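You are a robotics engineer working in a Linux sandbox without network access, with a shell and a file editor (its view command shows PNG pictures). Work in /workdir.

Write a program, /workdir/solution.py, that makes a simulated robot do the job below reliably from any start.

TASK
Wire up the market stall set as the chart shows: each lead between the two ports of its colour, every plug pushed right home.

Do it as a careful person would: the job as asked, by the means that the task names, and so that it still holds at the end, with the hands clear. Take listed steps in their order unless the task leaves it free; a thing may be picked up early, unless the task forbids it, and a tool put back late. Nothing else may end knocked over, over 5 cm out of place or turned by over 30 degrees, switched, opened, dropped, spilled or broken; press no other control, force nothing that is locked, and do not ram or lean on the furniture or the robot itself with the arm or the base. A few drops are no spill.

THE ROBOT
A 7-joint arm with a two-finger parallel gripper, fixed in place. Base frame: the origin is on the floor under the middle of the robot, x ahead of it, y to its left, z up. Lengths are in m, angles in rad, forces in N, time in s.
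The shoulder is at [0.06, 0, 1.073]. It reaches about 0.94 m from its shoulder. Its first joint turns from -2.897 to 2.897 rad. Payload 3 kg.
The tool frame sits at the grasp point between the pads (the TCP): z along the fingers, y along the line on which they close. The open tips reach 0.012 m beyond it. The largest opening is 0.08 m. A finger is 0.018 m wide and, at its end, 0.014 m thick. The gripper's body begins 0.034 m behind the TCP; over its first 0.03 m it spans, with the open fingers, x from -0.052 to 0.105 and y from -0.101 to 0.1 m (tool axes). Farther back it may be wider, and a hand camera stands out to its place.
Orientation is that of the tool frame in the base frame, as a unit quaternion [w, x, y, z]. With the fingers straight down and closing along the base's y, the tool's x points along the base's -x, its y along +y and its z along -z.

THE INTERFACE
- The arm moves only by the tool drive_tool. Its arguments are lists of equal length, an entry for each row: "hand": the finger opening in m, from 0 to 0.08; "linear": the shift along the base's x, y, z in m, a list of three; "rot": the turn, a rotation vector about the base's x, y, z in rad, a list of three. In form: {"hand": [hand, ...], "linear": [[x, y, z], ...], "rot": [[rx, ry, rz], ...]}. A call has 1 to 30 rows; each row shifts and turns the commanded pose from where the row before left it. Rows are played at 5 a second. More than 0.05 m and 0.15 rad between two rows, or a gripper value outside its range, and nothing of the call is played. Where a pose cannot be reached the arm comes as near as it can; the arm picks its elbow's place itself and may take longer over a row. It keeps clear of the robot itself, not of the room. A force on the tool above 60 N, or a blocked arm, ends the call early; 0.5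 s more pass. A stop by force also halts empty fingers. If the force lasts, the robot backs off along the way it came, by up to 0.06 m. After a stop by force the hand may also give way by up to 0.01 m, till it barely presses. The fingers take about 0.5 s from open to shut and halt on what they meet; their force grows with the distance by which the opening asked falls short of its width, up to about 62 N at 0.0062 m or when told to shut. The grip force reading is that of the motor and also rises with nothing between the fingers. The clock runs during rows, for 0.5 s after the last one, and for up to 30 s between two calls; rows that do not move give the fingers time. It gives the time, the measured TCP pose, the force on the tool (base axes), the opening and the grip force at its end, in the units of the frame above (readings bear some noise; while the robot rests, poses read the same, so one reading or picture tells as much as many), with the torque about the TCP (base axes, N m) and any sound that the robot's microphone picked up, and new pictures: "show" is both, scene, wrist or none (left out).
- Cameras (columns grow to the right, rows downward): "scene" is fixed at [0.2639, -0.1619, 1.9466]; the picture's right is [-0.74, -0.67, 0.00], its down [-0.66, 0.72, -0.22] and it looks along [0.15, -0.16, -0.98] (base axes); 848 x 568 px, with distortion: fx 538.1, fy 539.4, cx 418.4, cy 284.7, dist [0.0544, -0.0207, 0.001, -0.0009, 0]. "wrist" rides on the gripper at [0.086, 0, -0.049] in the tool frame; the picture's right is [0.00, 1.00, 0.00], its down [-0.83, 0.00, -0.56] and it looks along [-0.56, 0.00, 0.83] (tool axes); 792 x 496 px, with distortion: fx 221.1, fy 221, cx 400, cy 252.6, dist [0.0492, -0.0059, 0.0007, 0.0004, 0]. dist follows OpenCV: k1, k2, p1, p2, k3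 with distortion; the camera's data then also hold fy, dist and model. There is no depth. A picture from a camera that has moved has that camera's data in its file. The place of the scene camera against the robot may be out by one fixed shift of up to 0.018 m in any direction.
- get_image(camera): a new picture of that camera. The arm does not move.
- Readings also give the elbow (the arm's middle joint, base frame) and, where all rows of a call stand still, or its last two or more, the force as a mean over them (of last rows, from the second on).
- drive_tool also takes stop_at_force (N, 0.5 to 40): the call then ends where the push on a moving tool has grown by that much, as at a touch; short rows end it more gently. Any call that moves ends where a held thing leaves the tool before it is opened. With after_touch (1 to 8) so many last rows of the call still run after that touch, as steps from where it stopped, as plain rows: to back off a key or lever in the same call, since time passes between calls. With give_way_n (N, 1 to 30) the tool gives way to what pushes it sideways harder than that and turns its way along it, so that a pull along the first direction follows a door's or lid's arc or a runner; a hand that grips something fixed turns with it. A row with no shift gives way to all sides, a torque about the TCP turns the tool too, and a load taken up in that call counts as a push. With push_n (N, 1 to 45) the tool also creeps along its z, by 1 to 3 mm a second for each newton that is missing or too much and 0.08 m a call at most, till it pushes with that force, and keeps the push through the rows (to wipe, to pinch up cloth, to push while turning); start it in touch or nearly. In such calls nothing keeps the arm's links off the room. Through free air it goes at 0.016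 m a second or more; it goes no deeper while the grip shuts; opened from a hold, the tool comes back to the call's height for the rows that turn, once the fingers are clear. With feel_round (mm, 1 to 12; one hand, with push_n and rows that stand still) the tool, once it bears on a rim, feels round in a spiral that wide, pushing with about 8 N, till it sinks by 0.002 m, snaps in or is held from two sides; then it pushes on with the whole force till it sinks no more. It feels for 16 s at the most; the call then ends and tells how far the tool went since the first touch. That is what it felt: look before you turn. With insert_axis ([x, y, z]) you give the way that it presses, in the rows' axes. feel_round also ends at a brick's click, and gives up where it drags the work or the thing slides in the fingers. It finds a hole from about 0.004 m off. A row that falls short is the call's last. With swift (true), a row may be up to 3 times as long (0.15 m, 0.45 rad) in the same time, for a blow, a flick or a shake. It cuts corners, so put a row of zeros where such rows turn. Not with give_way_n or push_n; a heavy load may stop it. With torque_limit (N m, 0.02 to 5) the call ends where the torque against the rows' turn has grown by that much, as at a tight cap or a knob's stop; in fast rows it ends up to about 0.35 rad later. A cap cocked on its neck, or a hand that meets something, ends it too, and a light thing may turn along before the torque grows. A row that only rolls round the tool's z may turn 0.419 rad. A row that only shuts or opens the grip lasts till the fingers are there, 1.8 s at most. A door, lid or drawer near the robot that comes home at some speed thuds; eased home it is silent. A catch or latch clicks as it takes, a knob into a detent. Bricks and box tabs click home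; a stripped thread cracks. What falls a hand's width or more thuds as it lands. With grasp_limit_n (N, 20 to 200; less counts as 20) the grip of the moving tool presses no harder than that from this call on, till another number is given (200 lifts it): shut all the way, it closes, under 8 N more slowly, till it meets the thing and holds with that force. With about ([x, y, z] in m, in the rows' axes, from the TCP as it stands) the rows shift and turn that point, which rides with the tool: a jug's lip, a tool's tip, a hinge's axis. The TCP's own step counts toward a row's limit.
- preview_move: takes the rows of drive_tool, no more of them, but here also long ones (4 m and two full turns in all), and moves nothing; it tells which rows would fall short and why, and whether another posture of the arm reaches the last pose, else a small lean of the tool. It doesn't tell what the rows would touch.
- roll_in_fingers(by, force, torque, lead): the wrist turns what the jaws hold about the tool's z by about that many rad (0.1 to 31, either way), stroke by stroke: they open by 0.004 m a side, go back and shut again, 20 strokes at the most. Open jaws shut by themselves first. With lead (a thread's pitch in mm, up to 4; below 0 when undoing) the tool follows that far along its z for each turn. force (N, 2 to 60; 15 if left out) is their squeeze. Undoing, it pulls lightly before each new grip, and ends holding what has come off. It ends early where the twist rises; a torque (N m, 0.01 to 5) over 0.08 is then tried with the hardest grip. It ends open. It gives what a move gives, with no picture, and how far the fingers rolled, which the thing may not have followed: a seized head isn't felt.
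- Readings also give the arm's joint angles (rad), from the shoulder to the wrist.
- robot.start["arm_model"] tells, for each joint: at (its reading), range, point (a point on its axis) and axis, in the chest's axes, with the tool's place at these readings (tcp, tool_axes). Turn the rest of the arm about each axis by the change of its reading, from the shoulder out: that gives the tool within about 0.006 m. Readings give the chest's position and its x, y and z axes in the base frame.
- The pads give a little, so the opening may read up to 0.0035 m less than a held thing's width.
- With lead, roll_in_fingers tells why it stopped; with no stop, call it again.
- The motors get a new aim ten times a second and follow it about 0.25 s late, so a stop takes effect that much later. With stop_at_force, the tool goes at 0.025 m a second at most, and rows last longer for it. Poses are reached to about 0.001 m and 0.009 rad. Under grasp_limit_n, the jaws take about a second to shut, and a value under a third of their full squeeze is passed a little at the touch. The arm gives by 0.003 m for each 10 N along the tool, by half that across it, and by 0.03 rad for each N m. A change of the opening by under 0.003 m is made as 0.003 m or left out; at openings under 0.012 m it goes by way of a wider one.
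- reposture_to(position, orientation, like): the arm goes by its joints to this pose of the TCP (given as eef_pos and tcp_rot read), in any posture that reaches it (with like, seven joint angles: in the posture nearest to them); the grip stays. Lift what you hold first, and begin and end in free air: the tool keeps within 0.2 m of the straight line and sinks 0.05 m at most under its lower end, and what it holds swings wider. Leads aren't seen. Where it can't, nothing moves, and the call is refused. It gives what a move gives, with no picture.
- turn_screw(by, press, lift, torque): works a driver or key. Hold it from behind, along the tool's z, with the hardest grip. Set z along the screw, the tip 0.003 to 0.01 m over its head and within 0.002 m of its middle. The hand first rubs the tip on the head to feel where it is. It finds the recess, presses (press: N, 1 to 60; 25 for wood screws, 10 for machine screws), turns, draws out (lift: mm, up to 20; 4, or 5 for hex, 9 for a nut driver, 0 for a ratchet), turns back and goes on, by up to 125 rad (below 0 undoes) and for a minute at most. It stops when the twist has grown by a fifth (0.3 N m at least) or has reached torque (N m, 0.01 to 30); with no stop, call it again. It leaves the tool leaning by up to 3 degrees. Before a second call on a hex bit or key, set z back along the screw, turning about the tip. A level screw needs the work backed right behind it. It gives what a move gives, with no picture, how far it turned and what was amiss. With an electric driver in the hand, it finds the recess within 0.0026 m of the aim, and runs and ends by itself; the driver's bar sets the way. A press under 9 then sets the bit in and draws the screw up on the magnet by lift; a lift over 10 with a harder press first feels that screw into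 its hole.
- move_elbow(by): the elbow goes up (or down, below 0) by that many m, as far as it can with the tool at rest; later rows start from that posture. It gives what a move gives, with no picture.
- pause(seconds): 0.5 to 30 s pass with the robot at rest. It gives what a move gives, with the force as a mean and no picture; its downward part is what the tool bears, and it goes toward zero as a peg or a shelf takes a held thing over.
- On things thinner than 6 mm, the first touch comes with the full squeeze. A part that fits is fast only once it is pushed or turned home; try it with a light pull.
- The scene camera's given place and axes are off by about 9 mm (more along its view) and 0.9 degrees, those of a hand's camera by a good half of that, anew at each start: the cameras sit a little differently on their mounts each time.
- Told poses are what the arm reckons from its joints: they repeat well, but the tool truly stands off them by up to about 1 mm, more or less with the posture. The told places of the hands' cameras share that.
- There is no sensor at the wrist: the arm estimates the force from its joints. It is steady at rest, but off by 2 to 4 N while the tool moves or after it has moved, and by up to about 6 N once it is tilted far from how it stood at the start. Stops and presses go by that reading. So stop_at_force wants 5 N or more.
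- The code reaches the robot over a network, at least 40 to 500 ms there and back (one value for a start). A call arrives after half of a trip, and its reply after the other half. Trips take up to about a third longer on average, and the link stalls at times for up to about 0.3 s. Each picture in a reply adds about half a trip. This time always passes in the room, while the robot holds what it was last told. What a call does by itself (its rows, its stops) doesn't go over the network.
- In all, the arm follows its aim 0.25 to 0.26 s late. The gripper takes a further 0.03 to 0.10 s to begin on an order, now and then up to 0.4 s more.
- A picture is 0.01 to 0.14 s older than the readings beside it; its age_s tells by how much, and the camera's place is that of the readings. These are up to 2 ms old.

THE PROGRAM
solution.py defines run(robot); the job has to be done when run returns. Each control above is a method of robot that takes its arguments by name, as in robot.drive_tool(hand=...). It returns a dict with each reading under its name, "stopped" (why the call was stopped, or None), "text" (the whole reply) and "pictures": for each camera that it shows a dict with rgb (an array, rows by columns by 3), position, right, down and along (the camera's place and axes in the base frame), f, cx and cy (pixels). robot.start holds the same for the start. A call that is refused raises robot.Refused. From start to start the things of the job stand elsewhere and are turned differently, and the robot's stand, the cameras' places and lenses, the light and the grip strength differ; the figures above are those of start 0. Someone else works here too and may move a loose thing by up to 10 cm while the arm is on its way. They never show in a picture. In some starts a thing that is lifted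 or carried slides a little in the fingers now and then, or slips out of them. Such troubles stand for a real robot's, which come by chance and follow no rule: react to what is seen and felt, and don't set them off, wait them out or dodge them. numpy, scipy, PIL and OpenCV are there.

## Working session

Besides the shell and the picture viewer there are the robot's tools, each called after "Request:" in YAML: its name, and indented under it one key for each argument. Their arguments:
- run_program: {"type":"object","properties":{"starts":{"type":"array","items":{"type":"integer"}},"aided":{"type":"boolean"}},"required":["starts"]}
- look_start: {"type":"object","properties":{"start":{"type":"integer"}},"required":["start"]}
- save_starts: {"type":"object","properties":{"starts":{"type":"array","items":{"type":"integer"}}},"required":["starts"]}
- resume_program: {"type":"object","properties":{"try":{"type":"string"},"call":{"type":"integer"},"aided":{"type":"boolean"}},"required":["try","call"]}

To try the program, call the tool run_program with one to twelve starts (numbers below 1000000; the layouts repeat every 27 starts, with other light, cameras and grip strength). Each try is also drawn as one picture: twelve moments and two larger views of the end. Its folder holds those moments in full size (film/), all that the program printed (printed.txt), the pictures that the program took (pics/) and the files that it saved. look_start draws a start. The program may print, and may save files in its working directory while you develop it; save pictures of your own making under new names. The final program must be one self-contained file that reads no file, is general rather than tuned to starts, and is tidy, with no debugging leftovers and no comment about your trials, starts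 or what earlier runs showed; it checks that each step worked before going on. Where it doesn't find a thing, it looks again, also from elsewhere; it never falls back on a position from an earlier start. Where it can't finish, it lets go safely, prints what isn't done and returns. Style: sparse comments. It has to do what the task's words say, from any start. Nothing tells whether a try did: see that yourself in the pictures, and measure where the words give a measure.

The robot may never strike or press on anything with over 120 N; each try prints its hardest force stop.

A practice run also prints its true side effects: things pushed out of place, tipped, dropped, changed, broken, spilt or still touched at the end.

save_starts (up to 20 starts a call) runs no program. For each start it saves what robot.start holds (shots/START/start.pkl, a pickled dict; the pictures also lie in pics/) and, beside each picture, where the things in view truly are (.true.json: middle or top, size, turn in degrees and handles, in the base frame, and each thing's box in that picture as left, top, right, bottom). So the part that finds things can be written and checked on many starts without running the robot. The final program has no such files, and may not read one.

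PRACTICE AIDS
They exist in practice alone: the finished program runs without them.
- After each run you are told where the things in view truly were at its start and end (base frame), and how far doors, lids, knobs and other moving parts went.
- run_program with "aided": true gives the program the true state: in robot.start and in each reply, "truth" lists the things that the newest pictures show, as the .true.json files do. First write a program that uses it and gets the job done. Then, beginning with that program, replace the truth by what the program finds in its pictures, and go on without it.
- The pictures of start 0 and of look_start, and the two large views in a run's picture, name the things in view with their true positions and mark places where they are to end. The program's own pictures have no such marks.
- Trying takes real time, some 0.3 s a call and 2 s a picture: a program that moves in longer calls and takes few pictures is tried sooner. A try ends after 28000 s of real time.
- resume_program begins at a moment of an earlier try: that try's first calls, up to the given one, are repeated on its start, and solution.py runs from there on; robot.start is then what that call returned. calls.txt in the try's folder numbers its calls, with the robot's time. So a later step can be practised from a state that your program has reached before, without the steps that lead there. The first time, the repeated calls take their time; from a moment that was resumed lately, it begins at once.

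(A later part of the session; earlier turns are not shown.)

```bash
cd /workdir && cat src/20_ports.py src/25_calib.py src/30_leads.py src/35_plugs.py
```

```text
# ---------------------------------------------------------------- ports

PATCH = np.array([0.0, 0.030, 0.026])
SQUARE = np.array([[0, 1, 1], [0, -1, 1], [0, -1, -1], [0, 1, -1]]) / 2.0
PORT_HUES = [(-60, 78), (78, 180), (180, 280)]


def edge_offsets(image, uv, normal, reach):
    """How far out along the normals an image falls from 1 to 0, and its values either side."""
    steps = np.arange(-reach, reach + 0.01, 0.25)
    profile = sample(image, uv[:, None] + steps[:, None] * normal[:, None])
    inner, outer = profile[:, :3].mean(1), profile[:, -3:].mean(1)
    share = (profile - outer[:, None]) / np.maximum(inner - outer, 0.2)[:, None]
    return np.clip((share - 0.2) / 0.6, 0, 1).sum(1) * 0.25 - reach - 0.125, inner, outer


def sharpen_quad(view, quad):
    middle = quad.mean(0)
    ring = np.r_[quad, (quad + np.roll(quad, 1, 0)) / 2] - middle
    colour, ground = (np.median(sample(view.rgb, middle + out * ring), 0) for out in (0.7, 1.35))
    image = contrast(view.rgb, colour, ground + 40)
    for _ in range(3):
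        lines = []
        sides = np.linalg.norm(quad - np.roll(quad, -1, 0), axis=1)
        if sides.min() < 5:
            return None
        for a, b, length in zip(quad, np.roll(quad, -1, 0), sides):
            normal = np.array([b[1] - a[1], a[0] - b[0]]) / length
            depth = normal @ (a - quad.mean(0))
            normal *= np.sign(depth)
            uv = a + np.linspace(0.18, 0.82, max(6, int(length * 0.7)))[:, None] * (b - a)
            reach = np.clip(np.round(abs(depth) * 1.6) / 4, 2, 4)
            n = view.to_plane(uv + edge_offsets(image, uv, normal[None], reach)[0][:, None] * normal)
            across = np.linalg.svd(n - n.mean(0), full_matrices=False)[2][1]
            if np.std(n @ across) * view.focal[0] > 0.35:
                return None
            lines.append([*across, -across @ n.mean(0)])
        corners = np.cross(np.roll(lines, 1, 0), lines)
        if np.abs(corners[:, 2]).min() < 0.2:
            return None
        quad = view.to_pixels(corners[:, :2] / corners[:, 2:])
    return quad


def patch_corners(pose):
    return pose[:3] + (PATCH * SQUARE) @ frame(pose[3]).T


def measure_patch(view, quad):
    rays = view.rays(quad)
    rays /= np.linalg.norm(rays, axis=1, keepdims=True)
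    yaw = bearing(rays.mean(0))
    local = rays @ frame(yaw)
    by_side = np.argsort(local[:, 1] / local[:, 0])
    right, left = (sorted(pair, key=lambda i: local[i, 2]) for pair in (by_side[:2], by_side[2:]))
    quad = quad[[left[1], right[1], right[0], left[0]]]
    guess = view.place + rays.mean(0) * PATCH[1] * 1.2 / np.linalg.norm(rays[0] - rays[2])
    fit = least_squares(lambda x: (view.project(patch_corners(x)) - quad).ravel(), [*guess, yaw],
                        x_scale=[0.01, 0.01, 0.01, 0.3], max_nfev=30)
    size = np.sqrt(cv2.contourArea(np.float32(quad)))
    if np.abs(fit.fun).max() > 0.5 + 0.02 * size:
        return None
    up, side = np.mgrid[-0.009:0.00901:0.0005, -0.011:0.01101:0.0005]
    uv = view.project(fit.x[:3] + np.stack([0 * up, side, up], -1) @ frame(fit.x[3]).T)
    hsv = sample(view.hsv, uv)
    rim = (np.abs(up) > 0.0075) | (np.abs(side) > 0.0095)
    chroma = hsv[..., 1] * hsv[..., 2]
    dark = np.clip(1 - chroma / np.median(chroma[rim]), 0, 1)
    if dark[np.hypot(up, side) < 0.0015].mean() < 0.25:
        return None
    return {"hue": np.median(hsv[..., 0][rim]), "hole": dark[~rim].sum() * 0.25, "quad": quad, "size": size,
            "pose": fit.x, "view": view}


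def find_patches(view):
    """Upright coloured patches with a dark hole in the middle."""
    found = []
    for hues in PORT_HUES:
        for contour in cv2.findContours(view.mask(hues, 0.38, 6), cv2.RETR_EXTERNAL, cv2.CHAIN_APPROX_SIMPLE)[0]:
            hull = cv2.convexHull(contour)
            area = cv2.contourArea(hull)
            if not 70 < area < 12000 or cv2.contourArea(contour) < 0.75 * area or len(hull) < 4:
                continue
            quad = cv2.approxPolyN(hull.astype(np.float32), 4).reshape(-1, 2).astype(float)
            quad = sharpen_quad(view, quad) if len(quad) == 4 and view.shows(quad, 5).all() else None
            found.append(None if quad is None else measure_patch(view, quad))
    return [patch for patch in found if patch]


def group_patches(patches, level):
    """Sightings of one port together; what is far above the table is no port."""
    groups = []
    for patch in sorted(patches, key=lambda p: np.linalg.norm(p["pose"][:3] - p["view"].place)):
        place = patch["pose"][:3]
        if abs(place[2] - level - PORT_HEIGHT) > 0.05 or np.linalg.norm(place - patch["view"].place) > 0.48:
            continue
        gaps = [np.linalg.norm(group[0]["pose"][:3] - place) for group in groups]
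        if min(gaps, default=1) < 0.028:
            groups[int(np.argmin(gaps))].append(patch)
        elif min(gaps, default=1) > 0.042:
            groups.append([patch])
    return groups


# the middles of the pads in the tool frame when the hand is wide open
PADS = np.array([[0.0003, 0.045, 0.0017], [0.0003, -0.045, 0.0017]])


def find_pads(views, near):
    """The pixels of the open fingers' black pads, which are all that stays dark from view to view."""
    grey = np.max([cv2.cvtColor(view.rgb, cv2.COLOR_RGB2GRAY) for view in views], 0)
    around = lattice(range(-45, 46), range(-45, 46))
    dark, pale = np.percentile(sample(grey, near[:, None] + around), [8, 55])
    _, _, stats, middles = cv2.connectedComponentsWithStats(
        cv2.morphologyEx(np.uint8(grey < 0.62 * dark + 0.38 * pale), cv2.MORPH_OPEN, disc(2)))
    middles = middles[(stats[:, 4] > 1000) & (stats[:, 4] < 5000)]
    gaps = np.linalg.norm(middles[None] - near[:, None], axis=2)
    return middles[gaps.argmin(1)] if gaps.min(1, initial=99).max() < 60 else None


def adjust(groups, lens, mount=None):
    """Port poses from all their sightings. Given the camera's shift for each turn on its mount, that is found too."""
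    patches = [patch for group in groups for patch in group]
    owner = np.repeat(np.arange(len(groups)), [len(group) for group in groups])
    places = np.array([p["view"].told_place for p in patches])
    axes = np.array([p["view"].told_axes for p in patches])
    quads = np.array([p["quad"] for p in patches])
    outward = np.sign(quads - quads.mean(1, keepdims=True))

    def misfit(x):
        error = x[:6] if mount else lens.error
        ports = x[6:].reshape(-1, 5)
        corners = np.array([patch_corners(port) for port in ports])[owner]
        c = (np.einsum("nkj,nji->nki", corners - places[:, None], axes) - error[:3]) @ turn(error[3:])
        off = patches[0]["view"].to_pixels(c[..., :2] / c[..., 2:]) + outward * ports[owner, 4, None, None] - quads
        shift = off.mean(1, keepdims=True)
        astray = np.tile(x[:3] - mount(x[3:6]), 25) * 200 if mount else []
        adjust.off = off  #DBG
        return np.r_[shift.ravel(), 0.7 * (off - shift).ravel(), 10 * x[:6], 0.3 * ports[:, 4], astray]

    guess = np.r_[lens.error, np.ravel([[*group[0]["pose"], 0] for group in groups])]
    x = least_squares(misfit, guess, loss="soft_l1", f_scale=0.3, x_scale="jac", max_nfev=40).x
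    if mount:
        lens.error = np.r_[mount(x[3:6]), x[3:6]]
        adjust.free = x[:3] - lens.error[:3]  #DBG
    return x[6:].reshape(-1, 5)[:, :4]


def calibrate(arm, views, groups):
    """Finds how the camera sits on its mount: its turn by the ports, its shift by the fingers."""
    view = views[-1]
    pads = arm.place + PADS @ arm.axes.T
    seen = find_pads(views, view.project(pads))
    if seen is None or not groups:
        return False
    pads = (pads - view.told_place) @ view.told_axes
    seen = np.column_stack([view.to_plane(seen), [1, 1]])

    def mount(twist):
        rays = seen @ turn(twist).T
        rays /= rays[:, 2:]
        return pads.mean(0) - rays.mean(0) * np.ptp(pads[:, 0]) / np.ptp(rays[:, 0])

    adjust(groups, arm.lens, mount)
    return True


def unlikeness(group, colour):
    """Print and light shift a port's hue a good deal, so the size of its hole counts as well."""
    near = group[:3]
    hue, hole = np.median([p["hue"] for p in near]), np.median([p["hole"] for p in near])
    return ((hue - KINDS[colour].hue) / 14) ** 2 + ((hole - KINDS[colour].hole) / 16) ** 2


def row_frame(points):
    """Middle and heading of a row of points; the heading points across it, away from the robot."""
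    middle = points.mean(0)
    across = np.linalg.svd((points - middle)[:, :2], full_matrices=False)[2][1]
    return middle, bearing(across * np.sign(across @ middle[:2]))


# ---------------------------------------------------------------- leads

def lead_pixels(view):
    """Coloured pixels with bare table round them."""
    s, v = view.hsv[..., 1], view.hsv[..., 2]
    bare = cv2.blur(((s < 0.2) & (v > 0.3)).astype(np.float32), (25, 25)) > 0.55
    return {colour: view.mask(kind.hues, fringe=0) & bare for colour, kind in KINDS.items()}


def locate_leads(first, second):
    """The level on which two views of the leads agree, and the leads' points on it."""
    seen, again = lead_pixels(first), lead_pixels(second)
    best = (None, np.zeros((0, 3)))
    for z in np.arange(first.place[2] - 0.65, first.place[2] - 0.15, 0.004):
        points = []
        for colour in KINDS:
            p = first.on_level(np.argwhere(seen[colour])[::2, ::-1], z)
            agree = sample(again[colour].astype(np.float32), second.project(p)) > 0.5
            points.append(p[agree & (np.linalg.norm(p[:, :2], axis=1) < 1.0)])
        points = np.concatenate(points)
        if len(points) > len(best[1]):
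            best = (z, points)
    return best[0], np.unique(np.round(best[1] / 0.01), axis=0) * 0.01


CORNERS = lattice(*[(-0.5, 0.5)] * 3)
# doubt in a plug's place (along its own axes) and in its angles
FLAT = (0.01, 0.01, 0.0005, 0.3, 0.02, 0.02)
LYING = (0.01, 0.01, 0.002, 0.3, 0.06, 0.06)
HELD = (0.0005, 0.002, 0.003, 0.002, 0.01, 0.06)
SEATED = (0.005, 0.0005, 0.0005, 0.02, 0.02, 0.02)


class Plug:
    """A plug's body: its middle, and its yaw, pitch and roll."""

    def __init__(self, colour, place, angles):
        self.colour, self.kind = colour, KINDS[colour]
        self.place, self.angles = np.array(place, float), np.array(angles, float)
        self.yaw, self.axes = self.angles[0], frame(*angles)
        self.size = np.array([BODY, self.kind.width, self.kind.height])
        self.match = 0.0

    def at(self, along):
        """The point of the axis that lies so far ahead of the body's rear end."""
        return self.place + np.multiply.outer(np.subtract(along, BODY / 2), self.axes[:, 0])

    def corners(self, grown=0.0):
        return self.place + (CORNERS * (self.size + 2 * grown)) @ self.axes.T

    def gap(self, points):
        return box_gap((points - self.place) @ self.axes, (-self.size / 2, self.size / 2 + [self.kind.nose, 0, 0]))

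    def tail(self, grown=0.0):
        return self.at(-0.008) + (CORNERS * (np.array([0.016, 0.005, 0.004]) + 2 * grown)) @ self.axes.T


def fill_hull(image, points, value):
    cv2.fillConvexPoly(image, cv2.convexHull(np.int32(np.round(points * 16))), value, shift=4)


def outline(view, plug):
    """Points of the body's silhouette, as weights on its corners, and the outward normals there."""
    uv = view.project(plug.corners())
    hull = cv2.convexHull(np.float32(uv), returnPoints=False).ravel()
    weights, normals = [], []
    for a, b in zip(hull, np.roll(hull, -1)):
        length = np.linalg.norm(uv[b] - uv[a])
        normal = np.array([uv[b, 1] - uv[a, 1], uv[a, 0] - uv[b, 0]]) / max(length, 1e-6)
        for share in np.linspace(0.12, 0.88, min(int(0.75 * length), 40)):
            weights.append((1 - share) * np.eye(8)[a] + share * np.eye(8)[b])
            normals.append(normal * np.sign(normal @ (uv[a] - uv.mean(0))))
    weights, normals = np.reshape(weights, (-1, 8)), np.reshape(normals, (-1, 2))
    tail = cv2.convexHull(np.float32(view.project(plug.tail(0.0012))))
    clear = np.array([cv2.pointPolygonTest(tail, tuple(p), False) < 0 for p in weights @ uv + 1.5 * normals], bool)
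    clear &= view.shows(weights @ uv, 4)
    return weights[clear], normals[clear]


def fit_plug(plug, views, slack):
    """Fits the body's silhouette to the views."""
    def posed(x):
        return Plug(plug.colour, plug.place + plug.axes @ x[:3], plug.angles + x[3:6])

    def misfit(x):
        corners = posed(x).corners(x[6] - BEVEL)
        return np.concatenate([((view.project(w @ corners) - uv) * n).sum(1) for view, w, n, uv in edges])

    x, scale = np.zeros(7), np.r_[slack, 0.0002]
    tints = [view.tint(plug.colour, view.project(plug.corners())) for view in views]
    for reach in (4, 3, 2.5, 2.5):
        edges, count, now = [], 0, posed(x)
        for view, tint in zip(views, tints):
            weights, normals = outline(view, now)
            uv = view.project(weights @ now.corners(x[6] - BEVEL))
            offset, inner, outer = edge_offsets(tint, uv, normals, reach)
            good = (inner > 0.25) & (np.abs(outer) < 0.35 * inner)
            edges.append((view, weights[good], normals[good], (uv + offset[:, None] * normals)[good]))
            count += len(uv)
        x = least_squares(lambda x: np.r_[misfit(x), np.tile(x / scale, 9) / 3], x, x_scale=scale,
                          loss="soft_l1", f_scale=0.4, max_nfev=6).x
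    fitted = posed(x)
    fitted.match = (np.abs(misfit(x)) < 0.8).sum() / max(count, 20)
    fitted.grown = x[6]  #DBG
    return fitted


def spot_plugs(view, ground):
    """The plugs that lie on a grid of table points 1 mm apart."""
    uv = view.project(ground + 0.006 * UP)
    masks = {colour: sample(mask, uv) for colour, mask in view.leads.items()}
    bare = 1 - sum(masks.values())
    across = np.column_stack([ground[0, 1] - ground[0, 0], ground[1, 0] - ground[0, 0]]) * 1e6
    plugs = []
    for colour, mask in masks.items():
        bulk = cv2.GaussianBlur(mask, (0, 0), 5) * (cv2.blur(mask, (61, 61)) < 0.5)
        for _ in range(5):
            _, peak, _, cell = cv2.minMaxLoc(bulk)
            if peak < 0.45:
                break
            cv2.circle(bulk, cell, 22, 0, -1)
            own, empty = (cv2.getRectSubPix(image, (91, 91), cell) for image in (mask, bare))
            place = ground[cell[::-1]] + KINDS[colour].height / 2 * UP
            guesses = []
            for yaw in np.arange(24) * np.pi / 12:
                plug = Plug(colour, place, [yaw, 0, 0])
                shape = np.zeros((71, 71), np.float32)
                for part in (plug.corners(), plug.tail()):
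                    rays = part - view.place
                    flat = view.place + rays * (ground[0, 0, 2] + 0.006 - view.place[2]) / rays[:, 2:]
                    fill_hull(shape, (flat - place) @ across + 35, 1)
                score = (cv2.matchTemplate(own - empty, shape, cv2.TM_CCORR)
                         - cv2.matchTemplate(own, cv2.dilate(shape, disc(5)) - shape, cv2.TM_CCORR)) / shape.sum()
                _, best, _, shift = cv2.minMaxLoc(score)
                guesses.append((best, yaw, shift))
            score, yaw, shift = max(guesses)
            if score < 0.4:
                continue
            plug = Plug(colour, place + across @ np.subtract(shift, 10) * 1e-6, [yaw, 0, 0])
            plug = fit_plug(plug, [view], FLAT)
            beyond = np.arange(0.002, 0.03, 0.002)
            wide = cv2.dilate(view.leads[colour], disc(2))
            behind, ahead = (sample(wide, view.project(plug.at(along))).sum() for along in (-beyond, BODY + beyond))
            if ahead > behind + 3:
                plug = fit_plug(Plug(colour, plug.place, [plug.yaw + np.pi, 0, 0]), [view], FLAT)
            plug.score = score  #DBG
            if plug.match > 0.45:
                plugs.append(plug)
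    plugs.sort(key=lambda plug: -plug.match)
    return [p for i, p in enumerate(plugs) if all(q.gap(p.place[None]) > 0.004 for q in plugs[:i])]


def trace_cable(view, plug, level):
    """Points 6 mm apart along the cable behind a plug, each with the heading towards the plug."""
    own = cv2.GaussianBlur(view.leads[plug.colour], (0, 0), 1.5)
    image = own + 0.25 * (sum(view.leads.values()) - view.leads[plug.colour])
    point, yaw, trace = plug.at(-0.01), plug.yaw, []
    for _ in range(20):
        bends = np.linspace(-0.4, 0.4, 17)
        sag = 0.15 * (level + CABLE / 2 - point[2])
        steps = np.array([sag * UP - 0.006 * heading(yaw + bend) for bend in bends])
        scores = sample(image, view.project(point + np.multiply.outer([0.7, 1.0, 1.5, 2.0], steps))).mean(0)
        best = np.argmax(scores - 0.2 * np.abs(bends))
        if scores[best] < 0.2:
            break
        point, yaw = point + steps[best], yaw + bends[best]
        trace.append((point, yaw))
    return trace


def occupied(points, views, own=()):
    """Which points hold a piece of a lead, as far as the views agree; own are boxes to leave out."""
    maybe, seen = np.ones(len(points), bool), np.zeros(len(points), bool)
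    for view in views:
        image = sum(view.leads.values())
        for corners in own:
            if ((corners - view.place) @ view.axes[:, 2]).min() > 0.01:
                fill_hull(image, view.project(corners), -1)
        uv = view.project(points)
        value = sample(image, np.round(uv))
        maybe &= (value != 0) | ~view.shows(uv)
        seen |= value > 0
    return maybe & seen
```

```bash
cd /workdir && cat lib.py sum.py v.sh show.py layouts.py t18.py t19.py t20.py mkexp.py t10.py t13.py; ls runs
```

```text
import glob,pickle,sys
exec(''.join(open(f).read() for f in sorted(glob.glob('/workdir/src/*.py'))))
from montage import montage
np.set_printoptions(suppress=True, linewidth=200, precision=4)
def load(d):
    L=[]
    for f in sorted(glob.glob(d+'/log[0-9]*.pkl')): L+=pickle.load(open(f,'rb'))
    for r in L:
        for c,p in r['pictures'].items(): p['rgb']=cv2.imdecode(p['rgb'],1)
    return L
def setup(d):
    L=load(d); S=pickle.load(open(d+'/survey.pkl','rb'))
    lens=Lens(); lens.error=S['error']; lens.white=S['white']
    st=Stall(np.array([p[1] for p in S['ports'][1:-1]]))
    for i in (0,-1): st.ports[i].place,st.ports[i].yaw=S['ports'][i][1:]
    return L,lens,st
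def truths(r):
    t=r.get('truth') or []
    if isinstance(t,dict): t=[x for v in t.values() for x in v]
    return t
def true_seat(r,port):
    for x in truths(r):
        if x['name']==port.colour+' plug':
            k=KINDS[port.colour]; l=port.local(np.array(x['centre']))+[(0.038-k.nose)/2,0,0]
            if np.linalg.norm(l)<0.02: return l,x
def draw_box(im,v,port,box,k,col=(255,0,255)):
    C=lattice(*zip(*box))
    for a,b in itertools.combinations(C,2):
        if (a!=b).sum()==1:
            P=port.place+np.linspace(a,b,12)@port.axes.T
            cv2.polylines(im,[np.int32(((v.project(P)+0.5)*k-0.5)*16)],False,col,1,cv2.LINE_AA,4)
import sys,re
def summarize(d,lo=0,hi=10**9):
    cur=None;out=[]
    for l in open('runs/%s/dbg.txt'%d):
        l=l.rstrip()
        m=re.match(r'   #(\d+) ',l)
        if m:
            n=int(m.group(1))
            if cur is not None:
                if 'passed its limit' in l: cur+=' !STOP%s@%d'%(re.search(r'limit at (\d+)',l).group(1),n)
                elif 'out of reach' in l: cur+=' !REACH@%d'%n
                elif 'unwound' in l: cur+=' UNW'
                elif 'sank' in l or 'felt' in l: cur+=' FEEL'
                elif 'changed by as much' in l: cur+=' touch'
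                elif 'stopped' in l: cur+=' !'+l[l.index('stopped'):][16:50]
            continue
        if l.startswith('=='):
            if cur: out.append((n0,cur))
            n0=n+1
            p=l.split(); cur='#%d %s%s'%(n0,p[1][0],p[2])
        elif cur is None: continue
        elif l.startswith('  plug '):
            v=[float(x) for x in re.findall(r'-?\d+\.?\d*',l)]
            cur+=' (%.0f,%.0f,%.0f|%.0f,%.0f,%.0f m%.1f)>%d'%tuple(v[:8])
        elif l.startswith('  grips'): cur+=' '+'/'.join(l.split()[1:3] if l.split()[1]!='D3' else [])
        elif l.startswith('  held'):
            v=[float(x) for x in re.findall(r'-?\d+\.?\d*',l)]
            cur+=' h(%.1f,%.1f|%.0f,%.0f m%.1f)'%tuple(v[1:6])
        elif l.startswith('      d='):
            v=[float(x) for x in re.findall(r'-?\d+\.?\d*',l)]
            if v[0]>0: cur+=' %.1f:%.0f'%(v[1],v[4])+('*' if 'snap' in l else '')+('POP' if 'pop' in l else '')
        elif l.startswith('  seat'):
            v=[float(x) for x in re.findall(r'-?\d+\.?\d*',l)]
            cur+=' S%s(%.1f m%.2f)'%(l.split()[1][0],v[0],v[3])
        elif l.startswith('   preview'):
            if 'short' in l: cur+=' noprev'
        elif l.startswith('  plugs'): cur+='.'
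        elif l.startswith('  sight'):
            if '[] []' in l: cur+=' nosight'
        elif l.startswith('loose'): cur+=' L'
        else: cur+=' '+l.strip()[:40]
    out.append((n0,cur))
    for n0,c in out:
        if lo<=n0<=hi: print(c[:420])
if __name__=='__main__':
    summarize(sys.argv[1],*[int(a) for a in sys.argv[2:]])
#!/bin/sh
# v.sh RUN FROM TO : condensed log
grep -v '^   #' runs/$1/dbg.txt | grep -v 'every row is in reach' | grep -v '^  plugs' | grep -v 'd=-16.0\|d=-8.0' | cut -c1-${4:-150} | sed -n "$2,$3p"
from lib import *
d=sys.argv[1]; L=load(d)
idx=[i for i,r in enumerate(L) if 'wrist' in r['pictures']]
if len(sys.argv)>2:
    sel=eval(sys.argv[2]); idx=[i for i in idx if i in sel]
sc=float(sys.argv[3]) if len(sys.argv)>3 else 0.6
print(idx)
montage([L[i]['pictures']['wrist']['rgb'][::-1,::-1,::-1].copy() for i in idx],int(1600//(792*sc)),'viz/a.png',sc,labels=idx)
from lib import *
import json,types
def things(s):
    T={}
    for f in glob.glob('shots/%d/pics/*.true.json'%s)+glob.glob('shots/%d/pics/*.true.json'%(s+27)):
        t=json.load(open(f)); t=t if isinstance(t,list) else t.get('things',t)
        for x in t:
            T.setdefault(x['name'],[])
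            if all(np.linalg.norm(np.subtract(x['centre'],y['centre'])[:2])>0.02 for y in T[x['name']]): T[x['name']].append(x)
    return T
if __name__=='__main__':
    L,lens,st=setup('runs/019_start0')
    T={x['name']:x for r in L[:15] for x in truths(r)}
    for n,p in (('stall till',st.ports[4]),('stall cash drawer',st.ports[0])): print(n,T[n],p.local(np.array(T[n]['centre'])),np.degrees(p.yaw))
    print([round(st.ports[4].local(p.place)[1],4) for p in st.ports[1:-1]])
    print([ (s,[k[6:10] for k in things(s) if 'plug' not in k and 'lead' not in k]) for s in range(27)])
def layout(s):
    o=pickle.load(open('viz/layouts.pkl','rb'))[s]
    st=Stall(np.array([p[0] for p in o['ports'][1:-1]]))
    for i in (0,-1): st.ports[i].place,st.ports[i].yaw=o['ports'][i]
    if s in (7,8):
        a,l,y={7:(0.103,-0.018,-32),8:(0.083,-0.044,-22)}[s]
        st.ports[-1].place,st.ports[-1].yaw=st.ports[-2].at(a,l),st.yaw+np.radians(y)
    arm=Arm(types.SimpleNamespace(start=pickle.load(open('shots/%d/start.pkl'%s,'rb'))))
    return st,arm,o['T']
from layouts import *
def hp(port,hold,roll=0,out=0):
    above = FINGER_LIFT + finger_drop(hold.tilt) - KINDS[port.colour].height / 2
    if hold.tilt>0.7: above=0.004
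    return port.place+frame(port.yaw,0,roll)@[hold.along-BODY-out,0,above], tool_axes(port.yaw,hold.tilt,roll)
for s in range(27):
    st,arm,T=layout(s); o=[]
    def room(port,hold,roll=0):
        return min(st.clearance(p+np.r_[HAND,finger_points(0.022)[:0]]@a.T) for p,a in (hp(port,hold,roll,out) for out in (0,0.015,0.03,0.05)))*1e3
    for k,port in enumerate(st.ports):
        r=room(port,SHORT_HOLD); rl=arm.reach_left(*hp(port,SHORT_HOLD))*1e3
        if r<6 or rl<12:
            if port.colour=='red':
                sg=1 if k==9 else -1
                o.append('p%d room %s long %s reach %.0f'%(k,[round(room(port,SHORT_HOLD,sg*x)) for x in (0,.3,.4,.5,.58)],[round(room(port,LONG_HOLD,sg*x)) for x in (0,.5,.58)],arm.reach_left(*hp(port,SHORT_HOLD,sg*0.5))*1e3))
            else:
                H=(SHORT_HOLD,LONG_HOLD,Hold(0.8,-0.002))
                o.append('p%d room %s reach %s'%(k,[round(room(port,h)) for h in H],[round(arm.reach_left(*hp(port,h))*1e3) for h in H]))
    if o: print(s,' | '.join(o))
from lib import *
import re,types
D=pickle.load(open('viz/cal.pkl','rb'))
def pose(r):
    w,x,y,z=r['tcp_rot']; return np.array(r['eef_pos']),Rotation.from_quat([x,y,z,w]).as_matrix()
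cases=[];held=[];seats=[]
for s,d in D.items():
    if s.startswith('018'): continue
    L=load('runs/'+s); lens=d['lens']; lens.error=np.zeros(6); p,A=pose(d['r'][-1])
    groups=[g for g in group_patches(d['patches'],d['level']) if len(g)>1]
    calibrate(types.SimpleNamespace(place=p,axes=A,lens=lens),d['views'],groups)
    P=adjust(groups,lens); st=match_chart(groups,P,d['yaw'])
    pics=[];seen=set();lastseat=-9;nseat=0
    for l in open('runs/%s/dbg.txt'%s):
        m=re.match(r'   #(\d+) .* P |   #(\d+) P',l)
        if m: pics.append(int(m.group(1) or m.group(2)))
        if l.startswith('=='): col=l.split()[1]; n=int(l.split()[2])
        if l.startswith('  plug ') and n<2 and pics[-1]<450:
            v=[float(x) for x in re.findall(r'-?\d+\.?\d*',l)]
            view=View(L[pics[-1]]['pictures']['wrist'],lens)
            ts=[x for x in truths(L[pics[-1]]) if x['name']==col+' plug']
            if ts:
                t=min(ts,key=lambda x:np.linalg.norm(np.subtract(x['centre'],L[pics[-1]]['eef_pos'])))
                cases.append((s,col,[View(L[i]['pictures']['wrist'],lens) for i in pics[-2:]],t,st.level,pics[-1]))
        if l.startswith('  held') and pics[-1]<450:
            ts=[x for x in truths(L[pics[-1]]) if x['name']==col+' plug']
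            t=min(ts,key=lambda x:np.linalg.norm(np.subtract(x['centre'],L[pics[-1]]['eef_pos'])))
            held.append((s,col,View(L[pics[-1]]['pictures']['wrist'],lens),t,pose(L[pics[-1]]),pics[-1]))
        if l.startswith('  seat') and pics[-1]!=lastseat and nseat<12:
            lastseat=pics[-1]; nseat+=1
            seats.append((s,st,View(L[pics[-1]]['pictures']['wrist'],lens),truths(L[pics[-1]]),pics[-1]))
pickle.dump((cases,held,seats),open('viz/cases.pkl','wb')); print(len(cases),len(held),len(seats))
from lib import *
import lib
cases,held,seats=pickle.load(open('viz/cases.pkl','rb'))
def true_plug(col,t):
    yaw=np.radians(t['yaw']+90); pitch=np.radians(t['tilt']-90)
    A=frame(yaw,pitch); k=KINDS[col]
    return Plug(col,np.array(t['centre'])-A[:,0]*(k.nose-0.010)/2,[yaw,pitch,0])
if __name__=='__main__':
  for bev in [float(a) for a in sys.argv[1:]]:
    lib.BEVEL=bev
    R={}
    for s,col,views,t,level,i in cases:
        tp=true_plug(col,t); k=KINDS[col]
        g=Plug(col,np.r_[tp.place[:2],level+k.height/2],[tp.yaw,0,0])
        f=fit_plug(g,views,LYING)
        if f.match>0.8: R.setdefault(k.width,[]).append([*((f.place-tp.place)@tp.axes*1e3),*np.degrees(f.angles-tp.angles),np.degrees(tp.angles[1]),f.grown*1e3])
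    for w,r in R.items(): print(bev,w,len(r),np.round(np.mean(r,0),2),np.round(np.std(r,0),2))
  print([(int(t['tilt']-90)) for _,_,_,t,_,_ in cases])
  print([(int(t['tilt']-90)) for _,_,_,t,_,_ in held])
# mkexp.py RUNDIR EXPFILE : solution.py = src + survey literal + experiment
import sys,pickle,glob,numpy as np
S=pickle.load(open(sys.argv[1]+'/survey.pkl','rb'))
src=''.join(open(f).read() for f in sorted(glob.glob('src/*.py')))
src+='''
def resumed(robot):
    arm=Arm(robot); dbg_start(arm)
    arm.lens.error=np.array(%r); arm.lens.white=np.array(%r)
    P=%r
    stall=Stall(np.array([p[0] for p in P[1:-1]]))
    for i in (0,-1): stall.ports[i].place,stall.ports[i].yaw=np.array(P[i][0]),P[i][1]
    STATE.update(stall=stall,arm=arm)
    if robot.start["grip_force"]>10: arm.hand=0.0
    return arm,stall
'''%(S['error'].tolist(),S['white'].tolist(),[(p[1].tolist(),float(p[2])) for p in S['ports']])
open('solution.py','w').write(src+open(sys.argv[2]).read())
from lib import *
for s in sys.argv[1:]:
    L,lens,st=setup('runs/'+s)
    print(s)
    for k,port in enumerate(st.ports[1:-1],1):
        last=None;o=[]
        for i,r in enumerate(L):
            if 'wrist' not in r['pictures']: continue
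            t=true_seat(r,port)
            if t:
                v=tuple(np.round(t[0]*1e3,1))
                if last is None or abs(v[0]-last[0])>1.2: o.append('#%d(%.1f,%.1f,%.1f y%.0f t%d)'%(i,*v,wrap(t[1]['yaw']+90-np.degrees(port.yaw),360),t[1]['tilt'])); last=v
        print('  ',k,port.colour[0],*o[:5])
from lib import *
for s in sys.argv[1:]:
    L=[]
    for f in sorted(glob.glob('runs/'+s+'/log[0-9]*.pkl')): L+=pickle.load(open(f,'rb'))
    first={}; o=[]
    for i,r in enumerate(L):
        for x in truths(r):
            if 'plug' in x['name']: continue
            c=np.array(x['centre']); n=x['name']
            if n not in first: first[n]=c
            elif first[n] is not None and np.linalg.norm(c-first[n])>0.012:
                o.append('%s #%d d%.0f arm%.0f'%(n,i,1e3*np.linalg.norm(c-first[n]),1e3*np.linalg.norm(c-r['eef_pos']))); first[n]=None
    print(s,list(first)[5:],o)
002_start1
004_start23
005_start0
005_start14
005_start23
006_start0
006_start14
006_start23
007_start23
008_start11
009_start1
009_start10
009_start12
009_start13
009_start2
009_start3
009_start4
009_start5
009_start6
009_start7
009_start8
009_start9
010_start14
010_start15
010_start16
010_start17
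010_start18
010_start19
010_start20
010_start21
010_start22
010_start24
010_start25
010_start26
011_start7
012_start7
013_start7
014_start10
015_start23
016_start23
017_start23
018_start23
019_start0
019_start10
019_start17
019_start2
019_start4
019_start7
020_start23
```

```bash
cd /workdir && ls runs/018_start23 runs/018_start23/film runs/019_start7 | head -80; python t18.py
```

```text
runs/018_start23:
calls.txt
dbg.txt
film
film.png
log00.pkl
log01.pkl
log02.pkl
log03.pkl
log04.pkl
log05.pkl
pics
printed.txt
solution.py
survey.pkl

runs/018_start23/film:
00_0s.png
01_27s.png
02_55s.png
03_84s.png
04_107s.png
05_137s.png
06_172s.png
07_214s.png
08_266s.png
09_350s.png
10_432s.png
11_515s.png

runs/019_start7:
calls.txt
dbg.txt
film
film.png
log00.pkl
log01.pkl
log02.pkl
log03.pkl
log04.pkl
log05.pkl
log06.pkl
log07.pkl
log08.pkl
log09.pkl
log10.pkl
log11.pkl
log12.pkl
log13.pkl
log14.pkl
log15.pkl
log16.pkl
log17.pkl
log18.pkl
log19.pkl
log20.pkl
log21.pkl
log22.pkl
pics
printed.txt
solution.py
survey.pkl
0 p9 room [-24, -14, -11, -7, -2] long [-23, -4, -2] reach 207
2 p1 room [-5, 0, 7] reach [96, 102, 111] | p9 room [-24, -14, -11, -8, -5] long [-25, -4, -2] reach 116
4 p0 room [-2, 0, 2] reach [15, 21, 31]
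5 p9 room [-25, -16, -12, -9, -7] long [-25, -6, -4] reach 152
6 p0 room [4, 10, 16] reach [20, 26, 35] | p9 room [-1, 6, 6, 6, 6] long [6, 14, 14] reach 208
7 p0 room [23, 26, 33] reach [5, 11, 19] | p1 room [-7, -5, 0] reach [59, 65, 73] | p9 room [-25, -25, -25, -25, -25] long [-25, -25, -25] reach 159
8 p0 room [23, 26, 33] reach [5, 10, 18] | p9 room [-25, -25, -23, -21, -21] long [-25, -25, -25] reach 172
9 p3 room [-4, 3, 10] reach [230, 237, 242]
10 p0 room [-6, -1, 6] reach [88, 94, 103] | p8 room [-28, -14, -7, -3, -3] long [-22, -1, 3] reach 292
12 p1 room [-6, -4, 2] reach [148, 154, 162]
14 p1 room [-5, -2, 5] reach [87, 93, 102]
15 p0 room [23, 26, 33] reach [4, 10, 20]
17 p0 room [23, 26, 33] reach [0, 5, 15] | p9 room [-16, 3, 6, 6, 6] long [-10, 14, 14] reach 217
18 p0 room [23, 26, 33] reach [3, 8, 15]
19 p6 room [6, 12, 19] reach [322, 328, 324] | p9 room [-25, -13, -8, -5, 0] long [-23, -2, 0] reach 217
22 p0 room [-2, 5, 12] reach [166, 173, 179] | p9 room [-25, -17, -13, -8, -3] long [-24, -7, -4] reach 62
23 p8 room [6, 7, 7, 7, 7] long [12, 14, 14] reach 268
24 p0 room [23, 26, 33] reach [3, 9, 18] | p2 room [6, 13, 26] reach [126, 133, 141] | p9 room [2, 6, 6, 6, 6] long [8, 14, 14] reach 209
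26 p9 room [-24, -4, -1, 3, 6] long [-21, 7, 11] reach 74
```

View /workdir/start0/pics/000_scene.png

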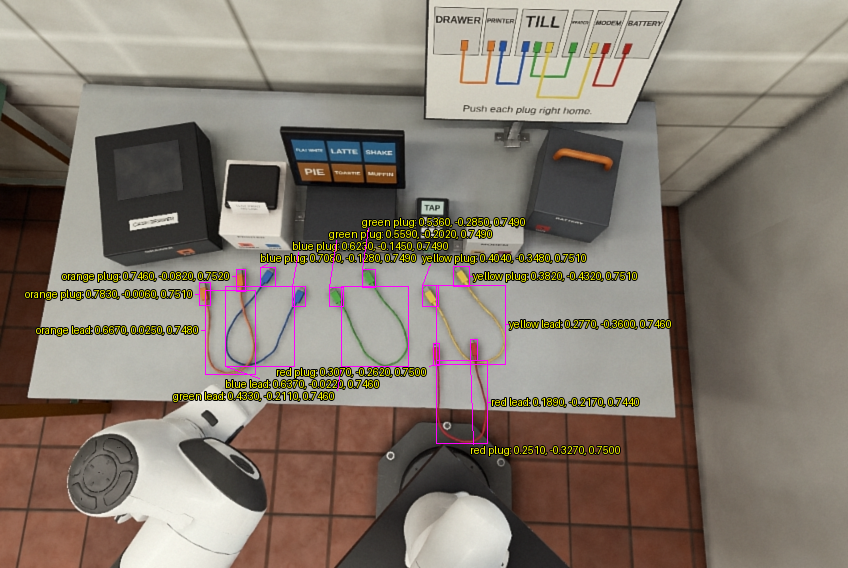

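View /workdir/runs/018_start23/film.png

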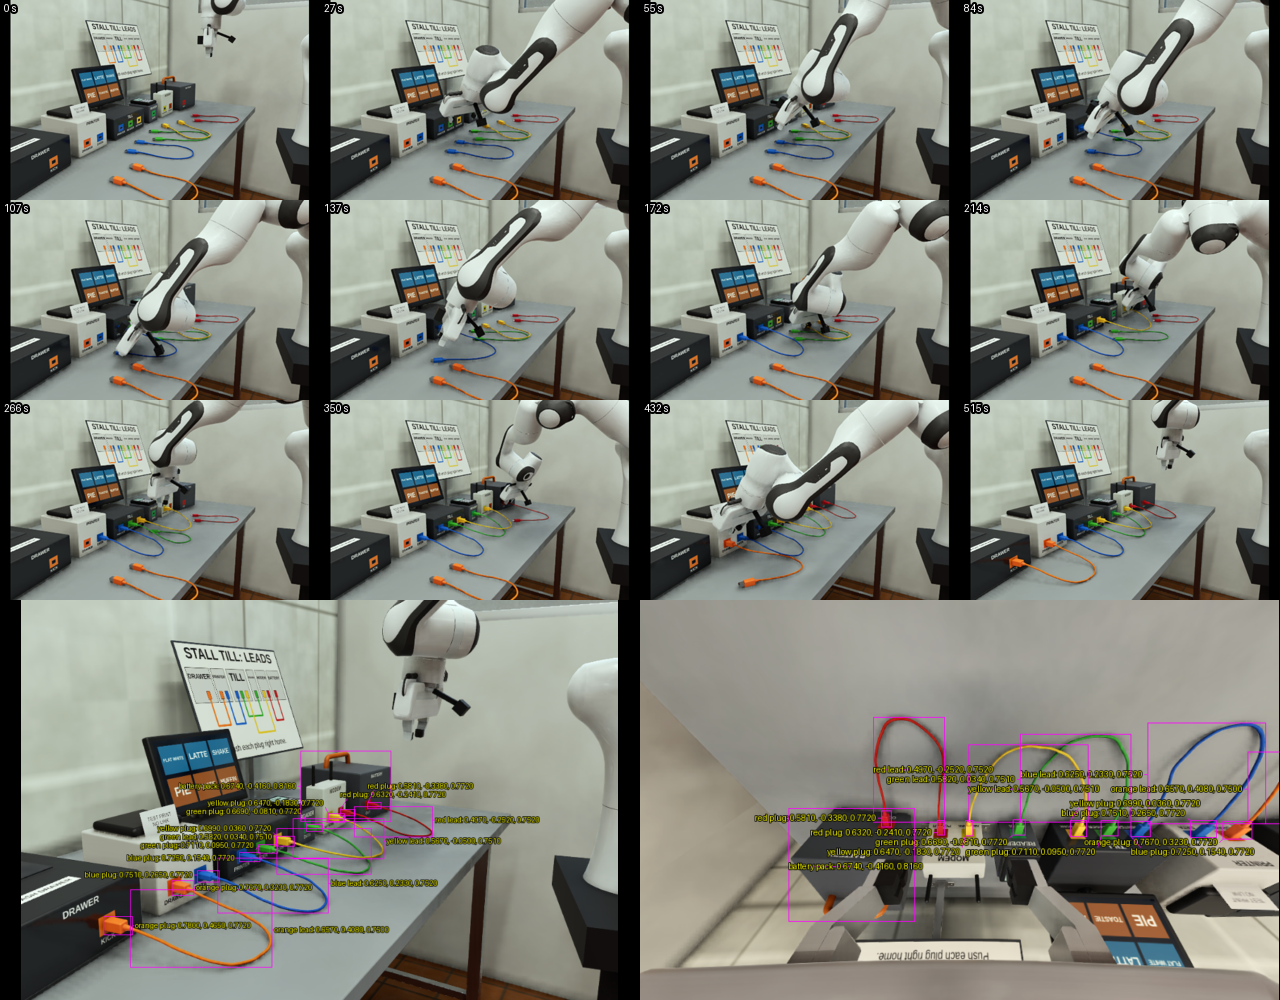

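```bash
cd /workdir && python sum.py 018_start23; python sum.py 019_start7 0 420
```

```text
#18 b0. (-93,120,0|13,1,-0 m1.0)>3 [(3,/'D'), h(0.8,0.5|-0,1 m0.9) 1.6:1 3.6:1 4.3:4 5.8:4 8.1:4* 9.3:8 9.8:14
#37 b0. (-114,204,1|13,3,-0 m1.0)>2 [(3,/'D'), SHIFT
#46 b1. (-90,231,1|18,3,0 m1.0)>2 [(3,/'D'), SHIFT
#55 b2. (-68,232,1|11,3,-0 m1.0)>2 [(3,/'D'), SHIFT
#64 b3. (-117,277,1|39,2,-1 m1.0)>2 [(3,/'D'), h(0.6,-0.3|-3,0 m1.0) 2.1:-1 3.5:1 5.0:3 6.4:4 8.4:6* 8.4:14
#82 y0. (-86,-83,1|-25,3,-0 m1.0)>5 [(3,/'D'), h(0.7,0.3|-1,0 m0.8) 2.3:-1 4.0:0 10.5:3 12.5:6* 12.5:15
#99 y0. (-122,-160,0|-32,1,0 m1.0)>7 [(3,/'D'), h(0.4,0.5|-1,0 m0.8) 2.2:1 3.8:2 5.1:-0 9.4:5 12.2:7* 12.5:15
#117 g0. (-134,61,0|30,3,1 m0.9)>4 [(3,/'D'), SHIFT
#126 g1. (-96,42,1|3,3,-0 m1.0)>4 [(3,/'D'), h(0.6,-0.5|-2,1 m1.0) 1.7:3 2.9:4 4.0:4 8.0:0 8.6:5 10.2:5* 10.2:13
#145 g0. (-76,-6,0|24,0,-0 m0.6)>6 [(39,/'D'), SHIFT
#154 g1.... (-101,-121,1|-27,1,-1 m1.0)>6 [(3,/'D'), h(0.4,-0.2|-1,0 m1.0) 1.6:3 3.0:4 4.4:5 6.0:5 8.4:4* 8.4:15
#175 r0. (-131,-306,-0|28,1,-1 m1.0)>9 [(3,/'D'), nosight h(0.8,0.4|-1,1 m0.8) 1.9:0 2.9:2 4.5:3 6.5:6 8.7:7 10.5:7* 10.5:15
#195 r0. (-170,-231,0|42,3,-2 m1.0)>8 [(3,/'D'), SHIFT
#204 r1. (-95,-289,1|8,2,3 m1.0)>8 [(3,/'D'), h(0.2,-0.1|-0,-2 m0.7) 1.9:2 3.5:3 4.7:5 7.0:4 9.0:9* 9.0:14
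#222 o0. (-197,291,1|-1,3,-0 m1.0)>1 [(3,/'D'), nosight h(0.7,-0.1|-2,0 m0.8) 2.0:1 3.2:1 5.4:0 9.8:5 12.5:5* 12.5:10
#241 o0. (-181,396,0|56,3,-2 m1.0)>0 [(3,/'D'), SHIFT
#250 o1. (-116,420,1|33,3,-0 m1.0)>0 [(3,/'D'), SHIFT
#259 o2. (-141,447,0|46,2,-0 m1.0)>0 [(3,/'D'), h(0.8,-0.9|-0,-0 m0.7) 1.8:0 3.5:2 5.0:3 9.4:8 11.5:7* 13.1:12 So(-0.2 m0.53) So(-0.9 m0.62) Sb(0.6 m0.51) Sb(-1.1 m0.58) Sg(-1.3 m0.48) Sy(0.2 m0.48) Sg(-0.8 m0.53) Sy(0.3 m0.52) Sr(-0.2 m0.50) Sr(-0.4 m0.51) END oobbgygyrr 515.3 283
#43 b0. (-145,165,1|-6,4,-0 m1.0)>3  h(0.5,-0.7|-0,-2 m0.9) 0.9:2 1.8:6 2.5:6 3.4:8 3.4:8 4.8:11 7.8:12*
#62 b0. (-117,264,1|10,2,2 m1.0)>2  h(0.6,-0.1|-1,0 m0.8) 0.6:6 1.8:7 SETDOWN
#78 b1. (-94,225,0|-1,2,2 m1.0)>2  h(0.5,0.2|-0,-0 m0.9) 0.4:4 1.2:6 2.3:8 SETDOWN
#95 b2. (-69,226,0|-1,2,1 m1.0)>2  h(0.4,0.2|-1,-0 m0.9) 0.5:2 1.3:6 1.3:12 SETDOWN
#114 b3. (-91,189,1|-7,2,0 m1.0)>2  h(0.4,-0.6|-0,-1 m0.6) 0.5:5 1.6:7 SETDOWN
#132 b4. (-91,228,1|5,3,1 m1.0)>2  h(0.8,-0.1|-1,-1 m0.8) 0.8:4 1.8:9 FEEL SETDOWN
#150 b5. (-68,229,0|2,2,-1 m1.0)>2  h(0.7,0.4|-0,-0 m0.9) 0.5:4 1.1:6 2.3:11 FEEL 3.5:13 3.6:18 5.2:20 7.9:19*
#171 g0........ (-177,38,0|-34,1,-0 m1.0)>6  h(0.6,0.1|-2,0 m1.0) 0.9:4 1.7:6 1.8:13 SETDOWN
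#195 g1....... (-68,-82,2|0,9,2 m1.0)>6  SHIFT
#210 g2. (-96,-141,0|-17,2,-1 m1.0)>6  h(0.9,0.6|-0,-2 m0.8) 0.6:3 1.6:4 1.7:9 FEEL SETDOWN
#229 g3. (-69,-121,0|-3,2,-0 m1.0)>6  h(0.8,-0.1|-1,0 m1.0) 0.5:6 1.7:7 1.8:12 FEEL SETDOWN
#248 g4. (-68,-80,1|1,8,1 m0.9)>6  h(0.2,1.5|0,1 m0.6) 2.2:1 3.2:3 3.3:8 3.2:15 3.3:21 3.3:27 3.4:26 3.3:27 3.0:29 3.5:27 3.4:26 3.3:-0 2.8:0 3.0:0 SETDOWN
#276 g5. (-72,-120,0|-4,2,-0 m1.0)>6  h(0.7,0.1|-1,0 m1.0) 0.8:4 1.7:7 3.9:18 3.9:26 4.0:26 4.4:26 4.4:23 4.7:23 4.8:23 4.7:6 4.7:6 4.8:5 Sg(-2.6 m0.47) 6.4:17 6.4:22 6.4:29 6.3:30 6.7:28 6.8:30 6.8:27 6.9:26 Sg(-1.6 m0.46) 7.3:16 7.3:23 7.4:29 7.6:30 7.7:30 7.7:31 7.9:29 8.0:31
#332 g6........
#340 y0. (-164,-183,1|-9,5,1 m1.0)>7  h(0.7,0.1|0,2 m0.4) -0.5:11 SETDOWN
#355 y1. (-90,-250,-0|-2,3,-0 m1.0)>7  touch
#361 y2. (-94,-254,-0|-8,3,-0 m1.0)>7  h(0.7,0.3|0,3 m0.4) 2.1:0 3.1:5 3.9:8 8.2:12 8.7:18 8.9:25 9.5:20 9.9:21 10.2:21 10.2:18 10.2:23 10.2:-0 10.2:-2 10.2:-3 Sy(-2.6 m0.45) 10.4:10 10.3:17 10.4:26 10.6:28 11.1:16 11.5:24 11.4:22 11.6:23 Sy(-1.6 m0.41) 11.4:9 11.4:19 11.5:26 11.5:28 13.2:22*
#414 y0. (-149,-84,2|19,4,-1 m1.0)>5  h(0.5,-0.7|-0,1 m0.7) 1.3:4 2.7:4 5.0:3 7.2:13 8.0:19 12.0:13*
```

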